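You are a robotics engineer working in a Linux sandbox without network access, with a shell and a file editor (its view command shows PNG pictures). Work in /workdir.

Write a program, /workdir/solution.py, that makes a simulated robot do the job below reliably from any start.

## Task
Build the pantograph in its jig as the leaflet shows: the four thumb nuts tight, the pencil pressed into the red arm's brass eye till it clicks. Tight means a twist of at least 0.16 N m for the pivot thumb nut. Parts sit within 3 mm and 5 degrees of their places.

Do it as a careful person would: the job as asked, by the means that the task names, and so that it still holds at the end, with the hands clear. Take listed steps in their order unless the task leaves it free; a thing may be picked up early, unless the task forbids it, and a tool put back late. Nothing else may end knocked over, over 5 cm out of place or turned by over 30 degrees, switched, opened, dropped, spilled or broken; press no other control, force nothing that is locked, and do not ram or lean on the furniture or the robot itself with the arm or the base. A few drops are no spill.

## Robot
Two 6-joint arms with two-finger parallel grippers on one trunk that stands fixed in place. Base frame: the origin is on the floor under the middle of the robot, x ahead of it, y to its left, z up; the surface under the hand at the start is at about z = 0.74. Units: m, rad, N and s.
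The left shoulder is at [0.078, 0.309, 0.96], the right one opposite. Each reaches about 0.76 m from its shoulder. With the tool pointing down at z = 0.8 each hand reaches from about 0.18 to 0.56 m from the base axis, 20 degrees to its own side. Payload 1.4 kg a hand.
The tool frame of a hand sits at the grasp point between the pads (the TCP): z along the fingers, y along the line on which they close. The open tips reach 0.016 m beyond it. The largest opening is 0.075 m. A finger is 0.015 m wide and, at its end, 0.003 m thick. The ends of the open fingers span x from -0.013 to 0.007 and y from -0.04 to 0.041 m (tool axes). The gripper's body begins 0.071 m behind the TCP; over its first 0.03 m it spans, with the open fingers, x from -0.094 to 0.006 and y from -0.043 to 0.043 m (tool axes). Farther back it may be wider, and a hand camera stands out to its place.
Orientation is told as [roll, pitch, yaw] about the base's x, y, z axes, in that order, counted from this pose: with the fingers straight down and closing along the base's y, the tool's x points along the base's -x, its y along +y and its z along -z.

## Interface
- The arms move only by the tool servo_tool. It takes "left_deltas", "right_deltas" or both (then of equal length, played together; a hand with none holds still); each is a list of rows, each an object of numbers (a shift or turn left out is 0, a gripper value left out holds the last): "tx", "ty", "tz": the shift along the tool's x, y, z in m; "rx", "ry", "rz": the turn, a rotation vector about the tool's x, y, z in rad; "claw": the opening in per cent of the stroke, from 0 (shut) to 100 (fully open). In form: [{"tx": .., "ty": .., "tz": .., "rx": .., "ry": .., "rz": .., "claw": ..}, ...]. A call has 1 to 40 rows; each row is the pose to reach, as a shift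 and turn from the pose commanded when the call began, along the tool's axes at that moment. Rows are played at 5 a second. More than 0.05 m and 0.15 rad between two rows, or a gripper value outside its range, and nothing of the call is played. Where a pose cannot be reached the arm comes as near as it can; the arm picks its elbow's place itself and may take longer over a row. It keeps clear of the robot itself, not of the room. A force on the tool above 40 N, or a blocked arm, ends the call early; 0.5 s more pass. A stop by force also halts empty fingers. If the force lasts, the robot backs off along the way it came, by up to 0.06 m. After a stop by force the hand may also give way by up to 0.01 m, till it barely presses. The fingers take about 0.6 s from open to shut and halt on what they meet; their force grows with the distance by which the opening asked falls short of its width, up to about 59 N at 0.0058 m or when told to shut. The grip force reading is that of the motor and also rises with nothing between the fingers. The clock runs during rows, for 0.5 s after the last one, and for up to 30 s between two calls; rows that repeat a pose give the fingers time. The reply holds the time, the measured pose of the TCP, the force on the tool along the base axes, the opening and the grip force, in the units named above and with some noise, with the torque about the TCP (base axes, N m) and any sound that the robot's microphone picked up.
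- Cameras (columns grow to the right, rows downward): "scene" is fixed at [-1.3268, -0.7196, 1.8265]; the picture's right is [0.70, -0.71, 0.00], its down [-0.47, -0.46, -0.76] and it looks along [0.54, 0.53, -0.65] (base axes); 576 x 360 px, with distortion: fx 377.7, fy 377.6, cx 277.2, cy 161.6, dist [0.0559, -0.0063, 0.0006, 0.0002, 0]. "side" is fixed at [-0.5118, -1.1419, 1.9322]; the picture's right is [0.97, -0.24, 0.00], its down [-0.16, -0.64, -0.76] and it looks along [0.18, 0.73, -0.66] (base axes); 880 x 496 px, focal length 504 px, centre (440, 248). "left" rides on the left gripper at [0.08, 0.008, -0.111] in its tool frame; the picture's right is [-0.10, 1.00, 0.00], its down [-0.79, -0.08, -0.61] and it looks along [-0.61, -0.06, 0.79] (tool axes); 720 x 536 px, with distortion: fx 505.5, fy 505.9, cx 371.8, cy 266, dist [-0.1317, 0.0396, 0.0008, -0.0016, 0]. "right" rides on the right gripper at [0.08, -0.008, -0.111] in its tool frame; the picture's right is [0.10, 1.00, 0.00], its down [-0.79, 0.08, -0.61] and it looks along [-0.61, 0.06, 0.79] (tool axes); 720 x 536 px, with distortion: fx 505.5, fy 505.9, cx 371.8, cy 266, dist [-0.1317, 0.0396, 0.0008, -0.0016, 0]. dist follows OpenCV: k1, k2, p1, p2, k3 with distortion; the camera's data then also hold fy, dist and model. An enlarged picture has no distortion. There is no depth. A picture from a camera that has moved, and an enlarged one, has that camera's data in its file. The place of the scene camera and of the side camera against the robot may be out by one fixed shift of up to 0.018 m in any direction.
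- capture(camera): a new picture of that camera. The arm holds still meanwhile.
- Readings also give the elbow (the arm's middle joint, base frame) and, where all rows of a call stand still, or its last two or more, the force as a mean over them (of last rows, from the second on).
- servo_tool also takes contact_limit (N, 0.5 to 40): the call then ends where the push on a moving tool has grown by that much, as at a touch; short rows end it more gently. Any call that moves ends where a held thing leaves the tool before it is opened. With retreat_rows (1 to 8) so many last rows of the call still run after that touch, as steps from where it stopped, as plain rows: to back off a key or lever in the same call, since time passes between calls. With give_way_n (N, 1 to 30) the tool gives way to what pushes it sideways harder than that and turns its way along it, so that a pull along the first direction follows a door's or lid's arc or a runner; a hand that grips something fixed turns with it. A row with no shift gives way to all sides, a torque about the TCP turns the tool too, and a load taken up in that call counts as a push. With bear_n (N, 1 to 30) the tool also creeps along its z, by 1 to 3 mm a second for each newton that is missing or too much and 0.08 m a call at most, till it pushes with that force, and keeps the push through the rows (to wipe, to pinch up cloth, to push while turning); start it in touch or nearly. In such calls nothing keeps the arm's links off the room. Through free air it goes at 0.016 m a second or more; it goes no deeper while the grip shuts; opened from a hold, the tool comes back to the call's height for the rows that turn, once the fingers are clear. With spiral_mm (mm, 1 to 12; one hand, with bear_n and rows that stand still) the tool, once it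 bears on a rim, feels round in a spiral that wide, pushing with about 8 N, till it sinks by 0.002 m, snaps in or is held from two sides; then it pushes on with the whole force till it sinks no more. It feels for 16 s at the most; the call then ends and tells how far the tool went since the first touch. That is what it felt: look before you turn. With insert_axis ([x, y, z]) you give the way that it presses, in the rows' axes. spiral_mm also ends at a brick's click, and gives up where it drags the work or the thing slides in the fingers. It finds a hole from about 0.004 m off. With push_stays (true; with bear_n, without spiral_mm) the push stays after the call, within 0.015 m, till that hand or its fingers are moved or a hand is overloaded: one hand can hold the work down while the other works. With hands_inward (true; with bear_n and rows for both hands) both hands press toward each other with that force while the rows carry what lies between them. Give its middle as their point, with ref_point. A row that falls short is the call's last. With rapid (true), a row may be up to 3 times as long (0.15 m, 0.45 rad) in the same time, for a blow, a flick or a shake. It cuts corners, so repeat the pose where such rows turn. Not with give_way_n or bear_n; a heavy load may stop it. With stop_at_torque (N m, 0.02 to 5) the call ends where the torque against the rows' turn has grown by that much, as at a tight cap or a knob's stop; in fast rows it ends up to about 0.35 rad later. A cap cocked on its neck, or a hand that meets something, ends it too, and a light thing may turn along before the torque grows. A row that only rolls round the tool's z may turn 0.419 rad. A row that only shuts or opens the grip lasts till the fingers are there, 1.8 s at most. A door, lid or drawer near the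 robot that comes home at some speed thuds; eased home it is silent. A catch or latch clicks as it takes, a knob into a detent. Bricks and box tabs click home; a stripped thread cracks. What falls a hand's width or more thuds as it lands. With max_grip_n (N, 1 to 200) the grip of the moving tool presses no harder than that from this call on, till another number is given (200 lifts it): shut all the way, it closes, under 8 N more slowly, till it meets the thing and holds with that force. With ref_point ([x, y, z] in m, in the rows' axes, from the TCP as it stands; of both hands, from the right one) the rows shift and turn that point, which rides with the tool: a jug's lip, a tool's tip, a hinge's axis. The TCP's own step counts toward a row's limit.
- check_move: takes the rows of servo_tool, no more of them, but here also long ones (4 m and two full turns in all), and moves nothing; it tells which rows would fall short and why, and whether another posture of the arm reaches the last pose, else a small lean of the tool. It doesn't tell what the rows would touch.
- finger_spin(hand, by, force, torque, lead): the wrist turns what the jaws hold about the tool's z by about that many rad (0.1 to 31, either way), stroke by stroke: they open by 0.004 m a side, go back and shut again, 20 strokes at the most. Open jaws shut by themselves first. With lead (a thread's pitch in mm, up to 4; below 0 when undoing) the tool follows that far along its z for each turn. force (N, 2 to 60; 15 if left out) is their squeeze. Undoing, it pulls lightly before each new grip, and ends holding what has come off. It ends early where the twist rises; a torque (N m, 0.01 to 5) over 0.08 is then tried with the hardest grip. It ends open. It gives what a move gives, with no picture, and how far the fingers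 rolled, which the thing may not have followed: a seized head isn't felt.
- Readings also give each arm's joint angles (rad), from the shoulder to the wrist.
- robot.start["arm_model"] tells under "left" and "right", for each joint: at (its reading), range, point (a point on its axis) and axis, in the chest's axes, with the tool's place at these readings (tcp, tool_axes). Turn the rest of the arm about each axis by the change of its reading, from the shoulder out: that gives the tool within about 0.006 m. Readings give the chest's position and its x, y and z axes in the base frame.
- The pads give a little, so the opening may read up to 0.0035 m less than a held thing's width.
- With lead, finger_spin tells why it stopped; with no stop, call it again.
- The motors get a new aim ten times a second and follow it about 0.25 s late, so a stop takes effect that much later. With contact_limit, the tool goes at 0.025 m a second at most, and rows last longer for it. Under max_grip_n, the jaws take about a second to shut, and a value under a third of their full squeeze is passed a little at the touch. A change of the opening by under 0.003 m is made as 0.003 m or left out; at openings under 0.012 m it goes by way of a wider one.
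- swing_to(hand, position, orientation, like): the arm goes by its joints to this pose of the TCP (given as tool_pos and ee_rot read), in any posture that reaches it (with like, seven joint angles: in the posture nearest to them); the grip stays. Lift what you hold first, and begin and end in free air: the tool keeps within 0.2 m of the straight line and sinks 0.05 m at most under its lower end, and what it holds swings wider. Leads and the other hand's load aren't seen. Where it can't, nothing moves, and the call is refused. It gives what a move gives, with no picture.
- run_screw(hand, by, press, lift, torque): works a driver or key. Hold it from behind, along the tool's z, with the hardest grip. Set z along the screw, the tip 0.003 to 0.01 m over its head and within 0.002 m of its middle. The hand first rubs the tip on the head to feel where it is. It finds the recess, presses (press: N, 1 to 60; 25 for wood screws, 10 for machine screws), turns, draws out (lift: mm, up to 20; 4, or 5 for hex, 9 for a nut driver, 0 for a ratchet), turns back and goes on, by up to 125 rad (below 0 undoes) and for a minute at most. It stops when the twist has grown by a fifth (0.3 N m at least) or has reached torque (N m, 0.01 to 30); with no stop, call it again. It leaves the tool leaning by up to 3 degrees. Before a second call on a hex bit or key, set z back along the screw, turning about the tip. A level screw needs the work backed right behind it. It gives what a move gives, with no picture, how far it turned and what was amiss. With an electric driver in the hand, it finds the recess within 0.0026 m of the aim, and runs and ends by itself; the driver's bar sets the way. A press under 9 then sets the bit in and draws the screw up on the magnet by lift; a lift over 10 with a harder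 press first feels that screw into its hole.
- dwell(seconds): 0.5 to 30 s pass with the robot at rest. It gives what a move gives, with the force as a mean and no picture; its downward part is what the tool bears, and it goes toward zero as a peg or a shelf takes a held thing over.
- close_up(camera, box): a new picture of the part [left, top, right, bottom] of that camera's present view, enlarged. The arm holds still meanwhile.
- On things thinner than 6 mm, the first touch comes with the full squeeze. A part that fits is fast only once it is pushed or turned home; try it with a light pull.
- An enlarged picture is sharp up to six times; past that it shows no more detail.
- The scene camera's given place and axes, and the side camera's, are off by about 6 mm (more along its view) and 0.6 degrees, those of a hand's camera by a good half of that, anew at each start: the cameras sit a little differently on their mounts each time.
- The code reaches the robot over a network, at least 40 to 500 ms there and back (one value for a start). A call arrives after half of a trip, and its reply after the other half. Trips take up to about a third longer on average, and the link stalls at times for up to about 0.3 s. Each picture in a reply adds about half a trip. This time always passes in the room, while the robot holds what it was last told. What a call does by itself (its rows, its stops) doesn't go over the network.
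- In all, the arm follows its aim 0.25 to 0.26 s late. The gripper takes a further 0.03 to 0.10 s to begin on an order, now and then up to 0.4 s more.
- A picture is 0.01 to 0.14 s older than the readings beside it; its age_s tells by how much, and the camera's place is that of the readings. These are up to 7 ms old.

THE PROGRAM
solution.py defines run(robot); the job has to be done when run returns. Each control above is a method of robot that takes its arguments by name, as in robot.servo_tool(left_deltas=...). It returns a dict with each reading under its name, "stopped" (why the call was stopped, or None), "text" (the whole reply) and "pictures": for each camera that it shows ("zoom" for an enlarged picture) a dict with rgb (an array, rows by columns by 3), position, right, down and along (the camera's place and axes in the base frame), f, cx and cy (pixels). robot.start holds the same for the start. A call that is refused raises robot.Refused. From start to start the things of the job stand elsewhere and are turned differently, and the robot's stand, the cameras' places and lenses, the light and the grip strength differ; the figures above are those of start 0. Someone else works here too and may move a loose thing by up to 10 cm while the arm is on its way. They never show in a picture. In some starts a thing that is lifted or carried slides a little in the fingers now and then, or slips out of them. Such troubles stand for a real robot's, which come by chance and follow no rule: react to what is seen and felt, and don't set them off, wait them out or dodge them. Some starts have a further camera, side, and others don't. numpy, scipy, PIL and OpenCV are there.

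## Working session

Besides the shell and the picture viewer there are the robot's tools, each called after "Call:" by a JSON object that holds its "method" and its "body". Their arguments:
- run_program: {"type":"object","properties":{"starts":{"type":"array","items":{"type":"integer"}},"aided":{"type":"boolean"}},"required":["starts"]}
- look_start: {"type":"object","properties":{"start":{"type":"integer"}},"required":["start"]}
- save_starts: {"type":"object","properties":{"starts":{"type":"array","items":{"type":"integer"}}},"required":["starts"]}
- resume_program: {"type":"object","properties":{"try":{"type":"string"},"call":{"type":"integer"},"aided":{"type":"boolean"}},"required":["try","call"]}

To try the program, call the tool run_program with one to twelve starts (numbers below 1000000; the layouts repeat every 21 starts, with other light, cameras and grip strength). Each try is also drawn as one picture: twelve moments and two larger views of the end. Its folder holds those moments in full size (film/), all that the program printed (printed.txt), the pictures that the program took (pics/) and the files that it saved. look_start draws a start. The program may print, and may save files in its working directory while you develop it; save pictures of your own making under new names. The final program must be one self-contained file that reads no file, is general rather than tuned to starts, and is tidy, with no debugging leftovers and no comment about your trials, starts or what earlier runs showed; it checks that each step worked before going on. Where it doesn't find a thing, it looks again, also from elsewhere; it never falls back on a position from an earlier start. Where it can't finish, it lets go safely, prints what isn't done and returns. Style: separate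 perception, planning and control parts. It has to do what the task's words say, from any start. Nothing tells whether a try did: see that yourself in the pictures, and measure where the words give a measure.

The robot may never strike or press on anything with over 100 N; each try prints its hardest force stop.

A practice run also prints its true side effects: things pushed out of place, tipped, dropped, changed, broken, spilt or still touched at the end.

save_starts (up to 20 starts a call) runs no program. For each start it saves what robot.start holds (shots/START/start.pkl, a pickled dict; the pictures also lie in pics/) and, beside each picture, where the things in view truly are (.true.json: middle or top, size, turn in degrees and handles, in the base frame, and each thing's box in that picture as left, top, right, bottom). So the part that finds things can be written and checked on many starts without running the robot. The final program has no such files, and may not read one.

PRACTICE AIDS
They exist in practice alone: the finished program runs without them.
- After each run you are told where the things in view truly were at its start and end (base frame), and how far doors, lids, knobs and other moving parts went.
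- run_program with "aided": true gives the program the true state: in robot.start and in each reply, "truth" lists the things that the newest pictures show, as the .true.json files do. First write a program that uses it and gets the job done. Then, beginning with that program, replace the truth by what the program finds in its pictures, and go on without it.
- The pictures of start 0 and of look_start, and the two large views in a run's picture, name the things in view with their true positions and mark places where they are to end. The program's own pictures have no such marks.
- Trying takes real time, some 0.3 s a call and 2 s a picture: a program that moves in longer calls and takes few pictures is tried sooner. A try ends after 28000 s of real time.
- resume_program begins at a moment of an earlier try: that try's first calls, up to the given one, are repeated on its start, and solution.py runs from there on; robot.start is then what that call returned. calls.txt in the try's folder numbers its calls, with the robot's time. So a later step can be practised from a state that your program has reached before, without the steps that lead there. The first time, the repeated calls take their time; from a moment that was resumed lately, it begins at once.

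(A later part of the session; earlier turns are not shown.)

View /workdir/m1.png

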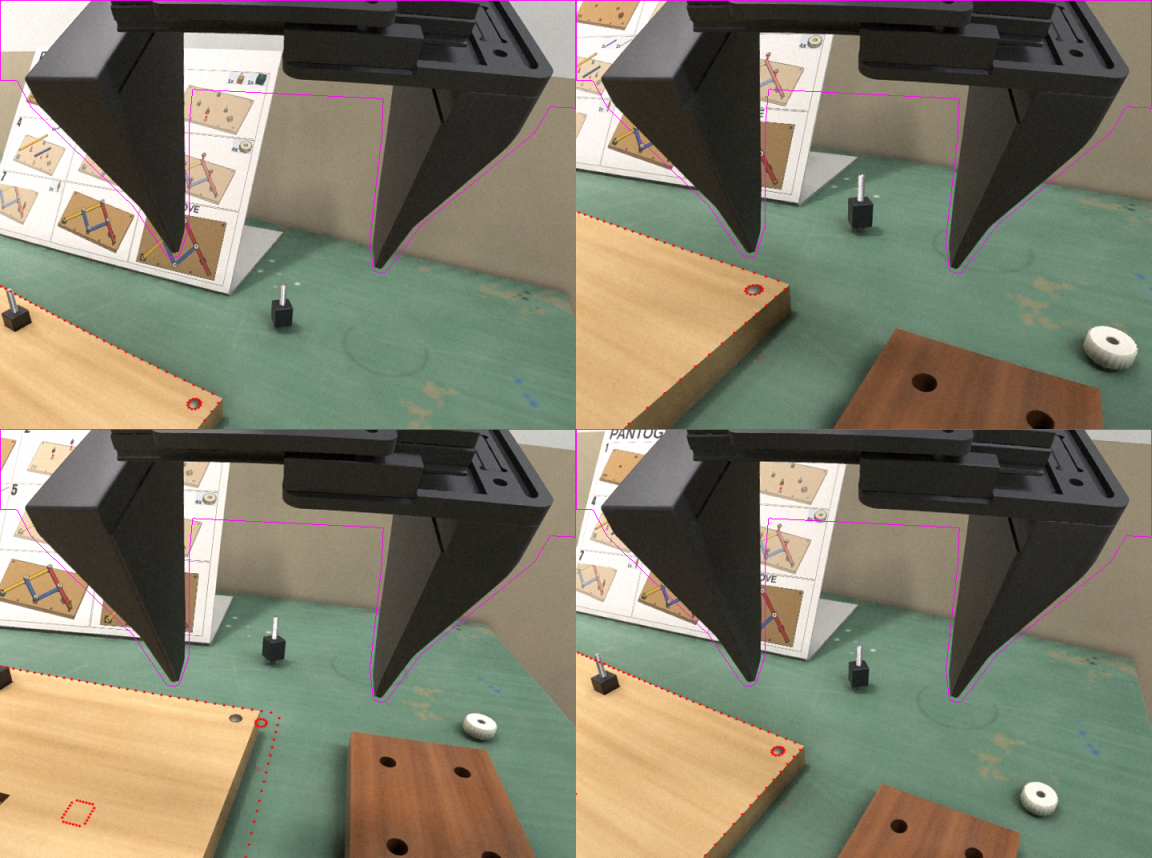

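```bash
cd /workdir; wc -l src/*.py; cat src/10_geometry.py src/15_shapes.py src/20_things.py src/25_robot.py
```

```text
   150 src/10_geometry.py
   156 src/15_shapes.py
    91 src/20_things.py
   108 src/25_robot.py
   169 src/30_vision.py
    72 src/35_jig.py
   215 src/40_parts.py
    80 src/45_calibration.py
   235 src/50_scene.py
    62 src/60_terrain.py
    87 src/62_grasps.py
   213 src/64_planner.py
   214 src/70_arm.py
   216 src/80_worker.py
   150 src/85_skills.py
   247 src/90_job.py
  2465 total
import contextlib
import copy
import functools
import itertools
from collections import Counter, namedtuple

import cv2
import numpy as np
from scipy.spatial import ConvexHull
from scipy.spatial.transform import Rotation

# ----------------------------------------------------------------------------
# Geometry. Poses are 4 x 4 matrices, twists are (shift, turn) in a pose's own axes.
# ----------------------------------------------------------------------------

X, Y, Z = np.eye(3)
DOWN = np.diag([-1.0, 1.0, -1.0])


def unit(v):
    v = np.asarray(v, float)
    return v / (np.linalg.norm(v, axis=-1, keepdims=True) + 1e-12)


def norm(v):
    return float(np.linalg.norm(v))


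def wrap(angle, period=2 * np.pi):
    return (angle + period / 2) % period - period / 2


def rot(vector):
    return cv2.Rodrigues(np.asarray(vector, float))[0]


def rotvec(R):
    return Rotation.from_matrix(R).as_rotvec()


def rx(a):
    c, s = np.cos(a), np.sin(a)
    return np.array([[1, 0, 0], [0, c, -s], [0, s, c]])


def ry(a):
    c, s = np.cos(a), np.sin(a)
    return np.array([[c, 0, s], [0, 1, 0], [-s, 0, c]])


def rz(a):
    c, s = np.cos(a), np.sin(a)
    return np.array([[c, -s, 0], [s, c, 0], [0, 0, 1]])


def pose(t=(0, 0, 0), R=None):
    T = np.eye(4)
    T[:3, 3] = t
    if R is not None:
        T[:3, :3] = R
    return T


def inv(T):
    return pose(-T[:3, :3].T @ T[:3, 3], T[:3, :3].T)


def apply(T, points):
    return np.asarray(points, float) @ T[:3, :3].T + T[:3, 3]


def shifted(T, shift):
    return pose(T[:3, 3] + shift, T[:3, :3])


def turned(T, vector, about):
    """T turned by a rotation vector about a point, both in the outer frame."""
    R = rot(vector)
    return pose(about + R @ (T[:3, 3] - about), R @ T[:3, :3])


def between(start, end, share):
    turn = rotvec(end[:3, :3] @ start[:3, :3].T)
    return pose(start[:3, 3] + (end - start)[:3, 3] * share, rot(turn * share) @ start[:3, :3])


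def from_twist(twist):
    return pose(twist[:3], rot(twist[3:]))


def to_twist(T):
    return np.r_[T[:3, 3], rotvec(T[:3, :3])]


def adjoint(T):
    """Carries twists from T's own axes to the outer frame."""
    R = T[:3, :3]
    return np.block([[R, np.cross(T[:3, 3], R.T).T], [np.zeros((3, 3)), R]])


def spread(shift, turn):
    """Covariance of a twist from its standard deviations."""
    return np.diag(np.r_[np.ones(3) * shift, np.ones(3) * turn] ** 2)


def heading(v):
    return float(np.arctan2(v[1], v[0]))


def level(angle):
    return np.array([np.cos(angle), np.sin(angle), 0.0])


def angle_between(a, b):
    return float(np.arccos(np.clip(unit(a) @ unit(b), -1, 1)))


def box_corners(low, high):
    return np.array(list(itertools.product(*zip(low, high))), float)


class Solid:
    """A convex body, as its corners and its faces: inside, normals @ point < offsets."""

    def __init__(self, corners):
        self.corners = np.array(corners, float)
        planes = np.unique(np.round(ConvexHull(self.corners).equations, 7), axis=0)
        self.normals, self.offsets = planes[:, :3], -planes[:, 3]
        self.middle = self.corners.mean(0)
        self.radius = np.linalg.norm(self.corners - self.middle, axis=1).max()

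    def at(self, T):
        other = object.__new__(Solid)
        other.corners, other.middle, other.radius = apply(T, self.corners), apply(T, self.middle), self.radius
        other.normals = self.normals @ T[:3, :3].T
        other.offsets = self.offsets + other.normals @ T[:3, 3]
        return other

    def distance(self, points):
        """How far points lie outside at least; negative inside."""
        return (points @ self.normals.T - self.offsets).max(-1)

    def hides(self, points, eye, grow=0.0):
        """Whether the body lies between each point and the eye."""
        room = self.offsets + grow - points @ self.normals.T
        rate = (eye - points) @ self.normals.T
        share = room / np.where(abs(rate) < 1e-12, 1e-12, rate)
        enter = np.where(rate <= -1e-12, share, 0).max(-1)
        leave = np.where(rate > -1e-12, share, 1).min(-1)
        return enter < leave
# ----------------------------------------------------------------------------
# Shapes, and the edges that they show to an eye
# ----------------------------------------------------------------------------

Edges = namedtuple("Edges", "point tangent inward colour")
ANY, DARK, LIGHT = (0, 0, 0), (-1, -1, -1), (1, 1, 1)


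def join(parts):
    return Edges(*(np.concatenate(column) for column in zip(*parts)))


def some(edges, keep):
    return Edges(*(column[keep] for column in edges))


def moved(edges, T):
    R = T[:3, :3]
    return Edges(apply(T, edges.point), edges.tangent @ R.T, edges.inward @ R.T, edges.colour)


def line_edges(a, b, inward, count, colour=ANY, trim=0.1):
    """Samples of a straight edge. colour is how the inside differs from the outside, if known."""
    a, b = np.array(a, float), np.array(b, float)
    along = np.linspace(trim, 1 - trim, count)[:, None]
    return Edges(a + (b - a) * along, *(np.tile(unit(v), (count, 1)) for v in (b - a, inward, colour)))


def outline_edges(corners, count, colour=ANY, trim=0.15):
    corners = np.array(corners, float)
    middle = corners.mean(0)
    return join([line_edges(a, b, middle - (a + b) / 2, count, colour, trim)
                 for a, b in zip(corners, np.roll(corners, -1, 0))])


def ring_edges(centre, radius, count, colour=ANY):
    a = (np.arange(count) + 0.5) / count * 2 * np.pi
    out = np.c_[np.cos(a), np.sin(a), 0 * a]
    return Edges(centre + radius * out, np.cross(Z, out), -out, np.tile(unit(colour), (count, 1)))


def square(centre, side):
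    return centre + side / 2 * np.array([[-1, -1, 0], [1, -1, 0], [1, 1, 0], [-1, 1, 0]])


class Block:
    """A box about the z axis, with rounded edges."""

    def __init__(self, stuff, length, width, bottom, top, colour=ANY, rounding=0.0, creases=False):
        self.stuff = stuff
        self.centre = Z * (bottom + top) / 2
        self.half = np.array([length, width, top - bottom]) / 2
        self.colour, self.rounding, self.creases = colour, rounding, creases
        self.solid = Solid(box_corners(self.centre - self.half, self.centre + self.half))

    def edges(self, eye):
        core, parts = self.half - self.rounding, []
        for k, a, b in itertools.product(range(3), (-1, 1), (-1, 1)):
            i, j = (k + 1) % 3, (k + 2) % 3
            axis, first, second = np.eye(3)[k], a * np.eye(3)[i], b * np.eye(3)[j]
            middle = self.centre + (first + second) * core
            facing = [(eye - middle) @ side > self.rounding for side in (first, second)]
            if facing[0] != facing[1]:
                out, colour = unit(np.cross(axis, eye - middle)), self.colour
                out *= np.sign(out @ (first + second))
            elif facing[0] and self.creases:
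                out, colour = unit(first + second), ANY
            else:
                continue
            middle = middle + out * self.rounding
            inward = -out if facing[0] != facing[1] else first - second
            count = int(np.clip(core[k] / 0.001, 3, 30))
            parts.append(line_edges(middle - axis * core[k], middle + axis * core[k], inward, count, colour,
                                    min(0.25, 0.0008 / core[k])))
        return join(parts)


class Round:
    """A cylinder or cone about the z axis. ends tells which of its two rims show as edges."""

    def __init__(self, stuff, bottom, top, lower, upper=None, colour=ANY, ends=(True, True), creases=False):
        self.stuff = stuff
        self.rims = ((bottom, lower), (top, lower if upper is None else upper))
        self.colour, self.ends, self.creases = colour, ends, creases
        self.solid = Solid(np.vstack([ring_edges(Z * z, max(r, 1e-4), 12).point for z, r in self.rims]))

    def edges(self, eye):
        (bottom, lower), (top, upper) = self.rims
        slope = (upper - lower) / (top - bottom)
        limit = (lower + slope * (eye[2] - bottom)) / max(norm(eye[:2]), 1e-6)
        parts = [line_edges(X, Y, Z, 0)]
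        if abs(limit) < 1:
            for side in (-1, 1):
                out = level(heading(eye) + side * np.arccos(limit))
                parts.append(line_edges(Z * bottom + out * lower, Z * top + out * upper, -out,
                                        int(np.clip((top - bottom) / 0.0018, 1, 20)), self.colour, 0.15))
        for (z, radius), sign, shown in zip(self.rims, (-1, 1), self.ends):
            if shown:
                ring = ring_edges(Z * z, radius, int(np.clip(radius / 0.0004, 8, 36)), self.colour)
                wall = -ring.inward @ level(heading(eye)) > limit
                if (eye[2] - z) * sign > 0:
                    parts.append(some(ring, ~wall | self.creases))
                else:
                    parts.append(some(ring._replace(inward=ring.inward * 0.1 - sign * Z), wall))
        return join(parts)


class Mark:
    """A round hole or rim in a top face."""
    solid = None

    def __init__(self, centre, radius):
        self.centre = np.array(centre, float)
        self.ring = ring_edges(self.centre, radius, int(np.clip(radius / 0.0003, 14, 36)))

    def edges(self, eye):
        return some(self.ring, np.full(len(self.ring.point), unit(eye - self.centre)[2] > 0.2))


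def skin(solid, spacing):
    """Points all over a body's surface."""
    points = []
    for triangle in solid.corners[ConvexHull(solid.corners).simplices]:
        count = int(np.linalg.norm(triangle - np.roll(triangle, 1, 0), axis=1).max() / spacing * 1.5) + 1
        points += [np.array([i, j, count - i - j]) @ triangle / count for i in range(count + 1) for j in range(count + 1 - i)]
    points = np.vstack([solid.corners, points])
    first = np.unique(np.round(points / spacing), axis=0, return_index=True)[1]
    return points[np.union1d(first, np.arange(len(solid.corners)))]


class Shape:
    """Pieces that make up a thing. Its true edges may lie off theirs by the roughness."""

    def __init__(self, *pieces, roughness=0.00012):
        self.pieces, self.roughness = pieces, roughness
        self.solids = [piece.solid for piece in pieces if piece.solid]
        self.corners = np.vstack([solid.corners for solid in self.solids])
        self.skin = np.vstack([skin(solid, 0.006) for solid in self.solids])
        self.middle = (self.corners.min(0) + self.corners.max(0)) / 2

    def fine_skin(self):
        return np.vstack([skin(solid, 0.002) for solid in self.solids])

    def edges(self, eye):
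        parts = []
        for piece in self.pieces:
            edges = piece.edges(eye)
            for solid in self.solids:
                if solid is not piece.solid:
                    edges = some(edges, ~solid.hides(edges.point, eye, -0.0002))
            parts.append(edges)
        return join(parts)

    def at(self, T):
        return [solid.at(T) for solid in self.solids]
# ----------------------------------------------------------------------------
# The things of the job. The jig's frame lies on its top, in the tracer post's socket.
# A part's frame lies in the middle of its underside.
# ----------------------------------------------------------------------------

TABLE = 0.74
JIG_THICKNESS = 0.02
PITCH = 0.14
RISE = PITCH * np.sin(np.radians(50))
SEAT = {"tracer": np.array([0, 0, 0.0]), "left": np.array([RISE, 0.09, 0]),
        "right": np.array([RISE, -0.09, 0]), "far": np.array([2 * RISE, 0, 0]),
        "anchor": np.array([0, 0.18, 0]), "pencil": np.array([0, -0.18, 0])}
POST_SEATS = ("far", "left", "right", "tracer")
BOARD = np.array([[RISE - 0.135, -0.215, 0], [RISE + 0.135, -0.215, 0],
                  [RISE + 0.135, 0.215, 0], [RISE - 0.135, 0.215, 0]])
SCREWS = np.array([[-0.01475, 0.09, 0], [-0.01475, -0.09, 0], [RISE + 0.12, 0.2, 0], [RISE + 0.12, -0.2, 0]])
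PROP = pose((0.040, -0.146, 0), rz(np.radians(40)))
WORK_AREA = np.array([[-0.12, -0.56], [0.48, 0.54]])
CLUTTER_HEIGHT = 0.22

SHOULDER = 0.030
STUD_TOP = 0.054
ARM_THICKNESS = 0.006
NUT_HEIGHT = 0.014
NUT_WIDTH = 0.026
WHEEL = 0.009
REST_TOP = TABLE + 0.016


def stud(top, chamfer, tip):
    return (Round("steel", SHOULDER, top - chamfer, 0.00295, ends=(False, False)),
            Round("steel", top - chamfer, top, 0.00295, tip, ends=(False, True)))


def bar(stuff, holes, eye=()):
    """An arm with holes at the given pitches from its middle, and perhaps the two rims of an eye."""
    rims = [(hole, 0.0033) for hole in holes] + [(1, radius) for radius in eye]
    return Shape(Block(stuff, -2 * PITCH * holes[0] + 0.024, 0.018, 0, ARM_THICKNESS),
                 *(Mark((PITCH * hole, 0, ARM_THICKNESS), radius) for hole, radius in rims))


COLLAR = 0.041
PENCIL = (Round("gold", COLLAR, 0.056, 0.008, creases=True), Round("gold", 0.015, COLLAR, 0.00375, ends=(False, False)),
          Round("gold", 0.056, 0.081, 0.00375, ends=(False, True), creases=True),
          Round("wood", 0, 0.015, 0.0003, 0.00375, creases=True))
SHAPES = {
    "pivot post": Shape(Block("black", 0.0177, 0.0177, 0.008, SHOULDER, DARK, 0.0008),
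                        Round("white", 0.002, 0.008, 0.0042, 0.005, ends=(False, False)),
                        Round("white", 0, 0.002, 0.002, 0.0042, ends=(False, False)), *stud(STUD_TOP, 0.0012, 0.0018)),
    "tracer post": Shape(Block("gold", 0.0177, 0.0177, 0.008, SHOULDER, ANY, 0.0008),
                         Round("steel", 0, 0.008, 0.0001, 0.0042, ends=(False, False)), *stud(STUD_TOP, 0.0012, 0.0018)),
    "anchor block": Shape(Block("teal", 0.032, 0.032, 0, SHOULDER, ANY, 0.0008, creases=True), *stud(0.046, 0.002, 0.0016)),
    "thumb nut": Shape(Round("white", 0.0045, NUT_HEIGHT, 0.0128, ends=(True, False)),
                       Round("white", 0, 0.0045, 0.008, ends=(True, False)),
                       Mark(Z * NUT_HEIGHT, 0.01225), Mark(Z * NUT_HEIGHT, 0.0039), roughness=0.00025),
    "anchor arm": bar("yellow", (-1, 0, 1)),
    "link arm": bar("blue", (-0.5, 0.5)),
    "pencil arm": bar("red", (-1, 0), eye=(0.004, 0.0085)),
    "pencil": Shape(*PENCIL),
    "pencil in stand": Shape(*PENCIL, Block("brown", 0.044, 0.044, -0.003, 0.041)),
    "pencil stand": Shape(Block("brown", 0.044, 0.044, -0.003, 0.041)),
    "post holder": Shape(Block("brown", 0.1, 0.13, 0, 0.018)),
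    "board": Shape(Block("wood", 0.27, 0.43, -JIG_THICKNESS, 0)),
    "rail": Shape(Block("brown", 0.016, 0.06, -0.008, 0)),
    "prop": Shape(Block("brown", 0.024, 0.03, 0, 0.02, DARK)),
}
BARS = ("anchor arm", "link arm", "pencil arm")
POSTS = ("pivot post", "tracer post")


SEATED = -0.016
LOWER, UPPER, TOP = SEATED + SHOULDER + ARM_THICKNESS * np.arange(3)
Step = namedtuple("Step", "name kind place studs")


def bar_step(name, kind, height, *studs, end=None):
    first, last = SEAT[end or studs[0]], SEAT[studs[-1]]
    return Step(name, kind, pose((first + last) / 2 + Z * height, rz(heading(first - last))), studs)


NUT_STEPS = [Step(seat + " nut", "thumb nut", pose(SEAT[seat] + Z * TOP), (seat,)) for seat in POST_SEATS]
LEAFLET = (
    [Step(seat, "pivot post", pose(SEAT[seat] + Z * SEATED), ()) for seat in ("far", "left", "right")],
    [Step(seat, kind, pose(SEAT[seat] + Z * SEATED), ()) for seat, kind in (("anchor", "anchor block"), ("tracer", "tracer post"))],
    [bar_step("yellow arm", "anchor arm", LOWER, "anchor", "left", "far"),
     bar_step("lower link", "link arm", LOWER, "tracer", "right")],
    [bar_step("red arm", "pencil arm", UPPER, "right", "far", end="pencil"),
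     bar_step("upper link", "link arm", UPPER, "tracer", "left")],
    NUT_STEPS,
    [Step("pencil", "pencil", pose(SEAT["pencil"] + Z * (TOP - COLLAR)), ())],
    [Step(step.studs[0] + " joint", "joint", step.place, step.studs) for step in NUT_STEPS])
# ----------------------------------------------------------------------------
# The robot: its gripper's shape and its arms' kinematics
# ----------------------------------------------------------------------------

STROKE = 0.075
FINGER_PIECES = [np.array(points) / 1000 for points in (
    [(7.3, 0, 12.8), (7.3, 2.2, 12.8), (-7, 0, 15), (-7, 3, 15), (7.5, 0, -16), (7.5, 7, -16),
     (-31, 0, -16), (-31, 6, -16)],
    [(7.5, 0, -16), (7.5, 7, -16), (-31, 0, -16), (-31, 6, -16), (8, 0, -71), (8, 24, -71), (8, 24, -55),
     (-66, 0, -50), (-66, 8, -50), (-94, 0, -66), (-94, 12, -66)])]
FINGER_SOLIDS = {side: [Solid(piece * (1, side, 1)) for piece in FINGER_PIECES] for side in (-1, 1)}
PALM = Solid(box_corners((-0.096, -0.048, -0.105), (0.010, 0.048, -0.068)))
RAIL = Solid(box_corners((-0.02, -0.075, -0.09), (0.011, 0.075, -0.066)))
WRIST = Solid(box_corners((-0.085, -0.04, -0.21), (-0.005, 0.04, -0.105)))
CAMERA_BODY = Solid(box_corners((-0.016, -0.02, -0.022), (0.008, 0.02, 0.003))).at(pose((0.08, 0, -0.111), ry(-0.657)))
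HAND_OUTLINE = np.vstack([skin(PALM, 0.03), skin(RAIL, 0.03), skin(WRIST, 0.04), skin(CAMERA_BODY, 0.03),
                          box_corners((0, -0.045, -0.03), (0, 0.045, 0.015))])

HARD_RANGE = np.array([[-2.58, 3.01], [-1.53, 2.05], [0.45, 3.05], [-1.53, 1.53], [0.04, 3.1], [-2.05, 2.05]])
JOINT_RANGE = HARD_RANGE + np.outer([0.03, 0.05, 0.08, 0.04, 0.04, 0.04], [1, -1])
LINKS = np.array([(0.02, 0, 0), (0, 0, 0.264), (-0.06, 0, 0.245), (0, 0, 0.074), (0, 0, 0), (0.044, 0, 0.1663)])
LINK_MASSES = ((1, 1.4, (0, 0, 0.13)), (2, 1.0, (-0.05, 0, 0.12)), (3, 0.45, (0, 0, 0.05)),
               (4, 0.4, (0, 0, 0)), (5, 0.8, (0, 0, 0.07)))


def fingers(opening):
    return [solid.at(pose(Y * side * opening / 2)) for side in (-1, 1) for solid in FINGER_SOLIDS[side]]


def finger_edges(opening):
    """The fingers' outer front edges and their ends, in the tool's frame."""
    parts = []
    for side in (-1, 1):
        tip, knee, bend, root = (np.array([(7.25, 1.57, 12.8), (7.3, 6.8, -16.4), (7.5, 7.2, -16.4), (7.55, 23.3, -54.9)])
                                 / 1000 + Y * opening / 2) * (1, side, 1)
        parts += [line_edges(tip, knee, -side * Y, 14, DARK, 0.08), line_edges(bend, root, -side * Y, 14, DARK, 0.12),
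                  line_edges(tip, tip - side * Y * 0.002, -Z, 3, DARK, 0.3)]
    return join(parts)


def tool_turn(yaw, lean):
    """Fingers down, then leaning ahead by lean with the camera behind and low, then turned by yaw."""
    return rz(yaw) @ ry(-lean) @ DOWN


class Chain:
    """An arm's six joints, as the motors' readings have them."""

    def __init__(self, side, shoulder):
        self.side, self.shoulder = side, np.array(shoulder, float)
        self.axes = np.array([Z * side, Y, Y, Y, X * side, Z * side])

    def frames(self, q):
        s, T, frames = self.side, pose(self.shoulder), []
        for R, link in zip((rz(s * q[0]), ry(q[1]), ry(q[2]), ry(q[3]), rx(s * (q[4] - np.pi / 2)), rz(s * q[5])), LINKS):
            frames.append(pose(T[:3, 3], T[:3, :3] @ R))
            T = pose(apply(frames[-1], link), frames[-1][:3, :3])
        return np.array(frames + [T])

    def tool(self, q):
        return self.frames(q)[6]

    def jacobian(self, q, point=(0, 0, 0)):
        """How a point of the tool shifts and turns with each joint, in the base's axes."""
        frames = self.frames(q)
        axes = np.einsum("jab,jb->ja", frames[:6, :3, :3], self.axes)
        return np.vstack([np.cross(axes, apply(frames[6], point) - frames[:6, :3, 3]).T, axes.T])

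    def weight(self, q):
        """The torque of the arm's own weight on each joint."""
        frames = self.frames(q)
        axes = np.einsum("jab,jb->ja", frames[:6, :3, :3], self.axes)
        torque = np.zeros(6)
        for link, mass, centre in LINK_MASSES:
            arm = apply(frames[link], centre) - frames[:6, :3, 3]
            torque += 9.81 * mass * (arm[:, 0] * axes[:, 1] - arm[:, 1] * axes[:, 0]) * (np.arange(6) <= link)
        return torque

    def body_room(self, q):
        """How far the hand is from the plate and the foot on which the arm stands."""
        x, y, z = (apply(self.tool(q), HAND_OUTLINE) - self.shoulder).T
        plate = np.maximum.reduce([x - 0.12, -self.side * y - 0.148, abs(z + 0.1265) - 0.0075])
        return min(plate.min(), np.maximum(np.hypot(x, y) - 0.05, z - 0.051).min())

    def joints(self, T):
        """Joint angles for tool poses. A pose out of reach gives a straight elbow."""
        R = T[..., :3, :3]
        wrist = T[..., :3, 3] - R @ LINKS[5] - self.shoulder
        azimuth = np.arctan2(wrist[..., 1], wrist[..., 0])
        c, s = np.cos(azimuth)[..., None], np.sin(azimuth)[..., None]
        out, across, up = c * R[..., 0, :] + s * R[..., 1, :], c * R[..., 1, :] - s * R[..., 0, :], R[..., 2, :]
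        pitch = np.arctan2(out[..., 2], up[..., 2]) % (2 * np.pi)
        c, s = np.cos(pitch)[..., None], np.sin(pitch)[..., None]
        first, last = c * out - s * up, s * out + c * up
        roll, spin = np.arctan2(-across[..., 2], last[..., 2]), np.arctan2(-first[..., 1], first[..., 0])
        r = np.hypot(wrist[..., 0], wrist[..., 1]) - LINKS[0, 0] - LINKS[3, 2] * np.sin(pitch)
        z = wrist[..., 2] - LINKS[3, 2] * np.cos(pitch)
        upper, lower = LINKS[1, 2], norm(LINKS[2])
        bend = np.arccos(np.clip((r * r + z * z - upper ** 2 - lower ** 2) / (2 * upper * lower), -1, 1))
        shoulder = np.arctan2(r, z) - np.arctan2(lower * np.sin(bend), upper + lower * np.cos(bend))
        elbow = bend + np.arctan2(-LINKS[2, 0], LINKS[2, 2])
        return np.stack([self.side * azimuth, shoulder, elbow, pitch - shoulder - elbow,
                         self.side * roll + np.pi / 2, self.side * spin], -1)


def joint_room(q):
    """How far the joints are from their nearest limit."""
    return np.minimum(q - JOINT_RANGE[:, 0], JOINT_RANGE[:, 1] - q).min(-1)
```

```bash
cd /workdir; cat src/30_vision.py src/35_jig.py
```

```text
# ----------------------------------------------------------------------------
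# Perception: pictures, and the fitting of edge models to them
# ----------------------------------------------------------------------------

Fit = namedtuple("Fit", "pose information support count")


def reported_pose(data):
    u, _, vt = np.linalg.svd(np.stack([data["right"], data["down"], data["along"]], 1))
    return pose(data["position"], u @ vt)


class Picture:
    """One picture, with its lens, its camera's pose and what hides parts of it."""

    def __init__(self, data, camera):
        self.rgb, self.pose = np.asarray(data["rgb"]), camera
        self.height, self.width = self.rgb.shape[:2]
        self.f = np.array([data["f"], data.get("fy", data["f"])])
        self.centre = np.array([data["cx"], data["cy"]]) - 0.5
        self.dist = np.array(data.get("dist", np.zeros(5)), float)
        self.smooth = cv2.GaussianBlur(self.rgb.astype(np.float32), (0, 0), 0.8)
        self.hidden = np.zeros((self.height, self.width), np.uint8)
        self.blockers = []

    @property
    def eye(self):
        return self.pose[:3, 3]

    def project(self, points):
        p = (np.asarray(points, float) - self.eye) @ self.pose[:3, :3]
        xy = p[..., :2] / np.maximum(p[..., 2:], 1e-3)
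        x, y = xy[..., 0], xy[..., 1]
        r2 = np.minimum(x * x + y * y, 1.5)
        k1, k2, p1, p2, k3 = self.dist
        gain = 1 + r2 * (k1 + r2 * (k2 + r2 * k3))
        near = r2 < 1.5
        bent = np.stack([x * gain + near * (2 * p1 * x * y + p2 * (r2 + 2 * x * x)),
                         y * gain + near * (2 * p2 * x * y + p1 * (r2 + 2 * y * y))], -1)
        return self.centre + self.f * bent

    def rays(self, pixels):
        K = np.array([[self.f[0], 0, self.centre[0]], [0, self.f[1], self.centre[1]], [0, 0, 1]])
        xy = cv2.undistortPointsIter(np.array(pixels, float).reshape(-1, 1, 2), K, self.dist,
                                     None, None, (3, 30, 1e-8)).reshape(-1, 2)
        return unit(np.c_[xy, np.ones(len(xy))]) @ self.pose[:3, :3].T

    def on_level(self, pixels, z):
        rays = self.rays(pixels)
        return self.eye + rays * ((z - self.eye[2]) / np.minimum(rays[:, 2], -1e-3))[:, None]

    def nearest(self, pixel, point, firmness):
        """What a pixel shows nearest to a point, where a change of height counts firmness times as much."""
        ray = self.rays(pixel)[0]
        weighted = ray * (1, 1, firmness ** 2)
        return self.eye + ray * ((point - self.eye) @ weighted) / (ray @ weighted)

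    def scale(self, point):
        """Pixels per metre at a point."""
        return self.f[0] / max((point - self.eye) @ self.pose[:3, 2], 0.02)

    def shows(self, pixels, border=2):
        at = np.round(np.clip(pixels, -9, 9999)).astype(int)
        u, v = at[..., 0], at[..., 1]
        inside = (u >= border) & (v >= border) & (u < self.width - border) & (v < self.height - border)
        return inside & (self.hidden[np.clip(v, 0, self.height - 1), np.clip(u, 0, self.width - 1)] == 0)

    def sees(self, points):
        seen = self.shows(self.project(points))
        for solid in self.blockers:
            seen &= ~solid.hides(points, self.eye, -0.0003)
        return seen

    def sample(self, image, pixels):
        at = np.asarray(pixels, np.float32).reshape(len(pixels), -1, 2)
        found = cv2.remap(image, at[..., 0], at[..., 1], cv2.INTER_LINEAR, borderMode=cv2.BORDER_REPLICATE)
        return found.reshape(np.shape(pixels)[:-1] + image.shape[2:])

    def colours(self, pixels):
        return self.sample(self.smooth, pixels)

    def paint(self, mask, points, grow=0):
        """Fills the convex outline of some points in a mask."""
        ahead = (points - self.eye) @ self.pose[:3, 2] > 0.005
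        if ahead.sum() >= 3:
            outline = cv2.convexHull(np.clip(self.project(points[ahead]), -4000, 4000).astype(np.float32))
            outline = np.round(outline * 4).astype(np.int32)
            cv2.fillConvexPoly(mask, outline, 1, shift=2)
            if grow >= 1:
                cv2.polylines(mask, [outline], True, 1, int(2 * grow), shift=2)
        return mask

    def without(self, solids=(), grow=3, blockers=()):
        """A copy in which the outlines of some solids are hidden, and all that lies behind the blockers."""
        other = copy.copy(self)
        other.hidden, other.blockers = self.hidden.copy(), self.blockers + list(blockers)
        for solid in solids:
            other.paint(other.hidden, solid.corners, grow)
        return other


def seek_edges(picture, edges, T, reach):
    """Looks across each model edge for the picture's edge, up to reach pixels away."""
    edges = some(edges, picture.sees(apply(T, edges.point)))
    placed = moved(edges, T)
    at = picture.project(placed.point)
    along = unit(picture.project(placed.point + placed.tangent * 1e-4) - at)
    normal = np.c_[-along[:, 1], along[:, 0]]
    inward = picture.project(placed.point + placed.inward * 1e-4) - at
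    normal *= np.where((normal * inward).sum(1) < 0, -1, 1)[:, None]
    keep = picture.shows(at + 2 * normal) & picture.shows(at - 2 * normal)
    if not keep.any():
        return np.zeros((0, 3)), np.zeros((0, 2)), np.zeros((0, 2)), np.zeros(0)
    at, normal, along, colour = at[keep], normal[keep], along[keep], edges.colour[keep]
    steps = np.arange(-reach - 2, reach + 2.01, 0.5)
    track = at[:, None] + normal[:, None] * steps[:, None]
    values = sum(picture.colours(track + k * along[:, None]) for k in (-1, 0, 1)) / 3
    slope = np.gradient(values, 0.5, axis=1) / np.sqrt(values.mean(2, keepdims=True) + 10)
    strength = np.where(colour.any(1)[:, None], np.einsum("nsc,nc->ns", slope, colour), np.linalg.norm(slope, axis=2))
    strength *= picture.shows(track, 0)
    peak = np.zeros(strength.shape, bool)
    peak[:, 2:-2] = (strength[:, 2:-2] >= strength[:, 1:-3]) & (strength[:, 2:-2] > strength[:, 3:-1])
    merit = np.sqrt(np.maximum(strength, 0)) * peak * np.exp(-0.6 * (steps / reach) ** 2)
    best, rows = merit.argmax(1), np.arange(len(at))
    top = strength[rows, best] * peak[rows, best]
    mass = np.maximum(strength - 0.6 * top[:, None], 0) * (abs(steps - steps[best, None]) <= 1.5)
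    offset = (mass * steps).sum(1) / (mass.sum(1) + 1e-9)
    return edges.point[keep], at + normal * offset[:, None], normal, np.clip((top - 0.15) / 0.35, 0, 1)


def fit_edges(views, T, covariance, reaches, prior=None, noise=0.5, swell=0.0001):
    """Fits one pose to views: pairs of a picture and a model that maps the eye to its visible edges.

    All edges may seem to lie too far in or out together, by about swell.
    """
    prior = T if prior is None else prior
    stiffness = np.linalg.inv(covariance)
    information, support, count = np.zeros((6, 6)), 0.0, 0
    for reach in reaches:
        found = [seek_edges(picture, model(apply(inv(T), picture.eye)), T, reach) for picture, model in views]
        count = sum(len(f[0]) for f in found)
        if count < 6:
            return Fit(prior, np.zeros((6, 6)), 0.0, count)
        for tolerance in (0.6, 0.35, 0.25):
            rows, misses, weights, swellings = [], [], [], []
            for (picture, _), (points, pixels, normal, weight) in zip(views, found):
                at = picture.project(apply(T, points) + np.vstack([0 * X, T[:3, :3].T * 1e-5])[:, None])
                slope = ((at[1:] - at[0]) * normal).sum(2).T / 1e-5
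                rows.append(np.c_[slope, np.cross(points, slope)])
                misses.append(((pixels - at[0]) * normal).sum(1))
                weights.append(weight)
                swellings.append(np.linalg.norm(slope, axis=1) * swell)
            J, miss, weight, swelling = map(np.concatenate, (rows, misses, weights, swellings))
            limit = max(reach * tolerance, 0.5)
            trust = weight / (1 + (miss / limit) ** 2) ** 2 / max(noise, reach / 4) ** 2
            shared = trust * swelling
            weighted = J.T * trust - np.outer(J.T @ shared, shared) / (1 + shared @ swelling)
            information = weighted @ J
            step = np.linalg.solve(information + stiffness, weighted @ miss - stiffness @ to_twist(inv(prior) @ T))
            T = T @ from_twist(step)
        support = float(np.mean((weight > 0.3) & (abs(miss - J @ step) < max(1.0, reach / 3))))
    return Fit(T, information, support, count)


def narrowing(first, last=2):
    """Search reaches from first down to last pixels."""
    last = float(np.clip(last, 2, 20))
    first = float(np.clip(first, last, 50))
    return [int(round(r)) for r in np.geomspace(first, last, 2 + int(np.log(first / last) / 0.45))]

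WOOD = (1, 0.3, 0)


def jig_edges(taken=()):
    parts = [line_edges(a, b, BOARD.mean(0) - (a + b) / 2, int(norm(b - a) / 0.009), WOOD, 0.02)
             for a, b in zip(BOARD, np.roll(BOARD, -1, 0))]
    parts += [outline_edges(square(SEAT[s], 0.0184), 6, DARK) for s in POST_SEATS if s not in taken]
    parts += [ring_edges(screw, 0.005, 12, DARK) for screw in SCREWS]
    parts.append(ring_edges(SEAT["pencil"], 0.0058, 14, DARK))
    if "anchor" not in taken:
        parts.append(outline_edges(square(SEAT["anchor"], 0.0325), 8, DARK))
    return join(parts)


def dark_spots(picture):
    """Pixels of small dark spots that lie in light wood."""
    red = picture.smooth[..., 0]
    around = cv2.morphologyEx(red, cv2.MORPH_CLOSE, np.ones((45, 45), np.uint8))
    count, labels, stats, centres = cv2.connectedComponentsWithStats((red < 0.76 * around).astype(np.uint8))
    spots = []
    for (_, _, w, h, area), centre in zip(stats[1:], centres[1:]):
        place = picture.on_level(centre, TABLE + JIG_THICKNESS)[0]
        size = area / picture.scale(place) ** 2
        if not 1.5e-5 < size < 1.5e-3 or max(w, h) > 3.5 * min(w, h):
            continue
        a = np.arange(16) * np.pi / 8
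        ring = picture.colours(centre + (0.8 * np.array([w, h]) + 3) * np.c_[np.cos(a), np.sin(a)])
        wood = (ring[:, 0] > 1.15 * ring[:, 2]) & (ring[:, 1] > 0.68 * ring[:, 0]) & (ring[:, 0] > ring[:, 1])
        if wood.mean() > 0.55:
            spots.append(centre)
    return np.array(spots).reshape(-1, 2)


def detect_jig(picture):
    """Finds the jig without a guess: its pose as this picture's camera pose has it, or None."""
    spots = dark_spots(picture)
    if len(spots) < 3:
        return None
    marks = np.vstack([list(SEAT.values()), SCREWS])
    seen = picture.on_level(spots, TABLE + JIG_THICKNESS) @ [1, 1j, 0]
    known = marks @ [1, 1j, 0]
    guesses = {}
    for i, j in itertools.combinations(range(len(seen)), 2):
        for k, m in itertools.permutations(range(len(known)), 2):
            turn = (seen[j] - seen[i]) / (known[m] - known[k])
            if abs(abs(turn) - 1) > 0.22 or abs(np.angle(turn)) > 0.9:
                continue
            gaps = abs(seen[:, None] - (seen[i] + (known - known[k]) * turn))
            pairs = tuple((int(s), n) for n, s in enumerate(gaps.argmin(0)) if gaps[s, n] < 0.018)
            if len(pairs) >= 3:
                origin = seen[i] - known[k] * turn
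                guesses[pairs] = pose((origin.real, origin.imag, TABLE + JIG_THICKNESS), rz(np.angle(turn)))
    edges, best = jig_edges(), None
    for pairs in sorted(guesses, key=len, reverse=True)[:10]:
        T, (s, n) = guesses[pairs], np.array(pairs).T
        for _ in range(4):
            at = picture.project(apply(T, marks[n]))
            J = np.stack([(picture.project(apply(T @ from_twist(d * 1e-5), marks[n])) - at).ravel() / 1e-5
                          for d in np.eye(6)], 1)
            miss = spots[s] - at
            trust = np.repeat(1 / (9 + 0.2 * (miss ** 2).sum(1)), 2)
            stiffness = np.linalg.inv(spread(0.04, 0.06))
            T = T @ from_twist(np.linalg.solve(J.T @ (J * trust[:, None]) + stiffness, J.T @ (trust * miss.ravel())
                                               - stiffness @ to_twist(inv(guesses[pairs]) @ T)))
        fit = fit_edges([(picture, lambda eye: edges)], T, spread(0.03, 0.08), (12, 8, 5, 3, 2))
        if fit.support > 0.6 and fit.count > 60 and (best is None or fit.support > best.support):
            best = fit
        if best and best.support > 0.85:
            break
    return best
```

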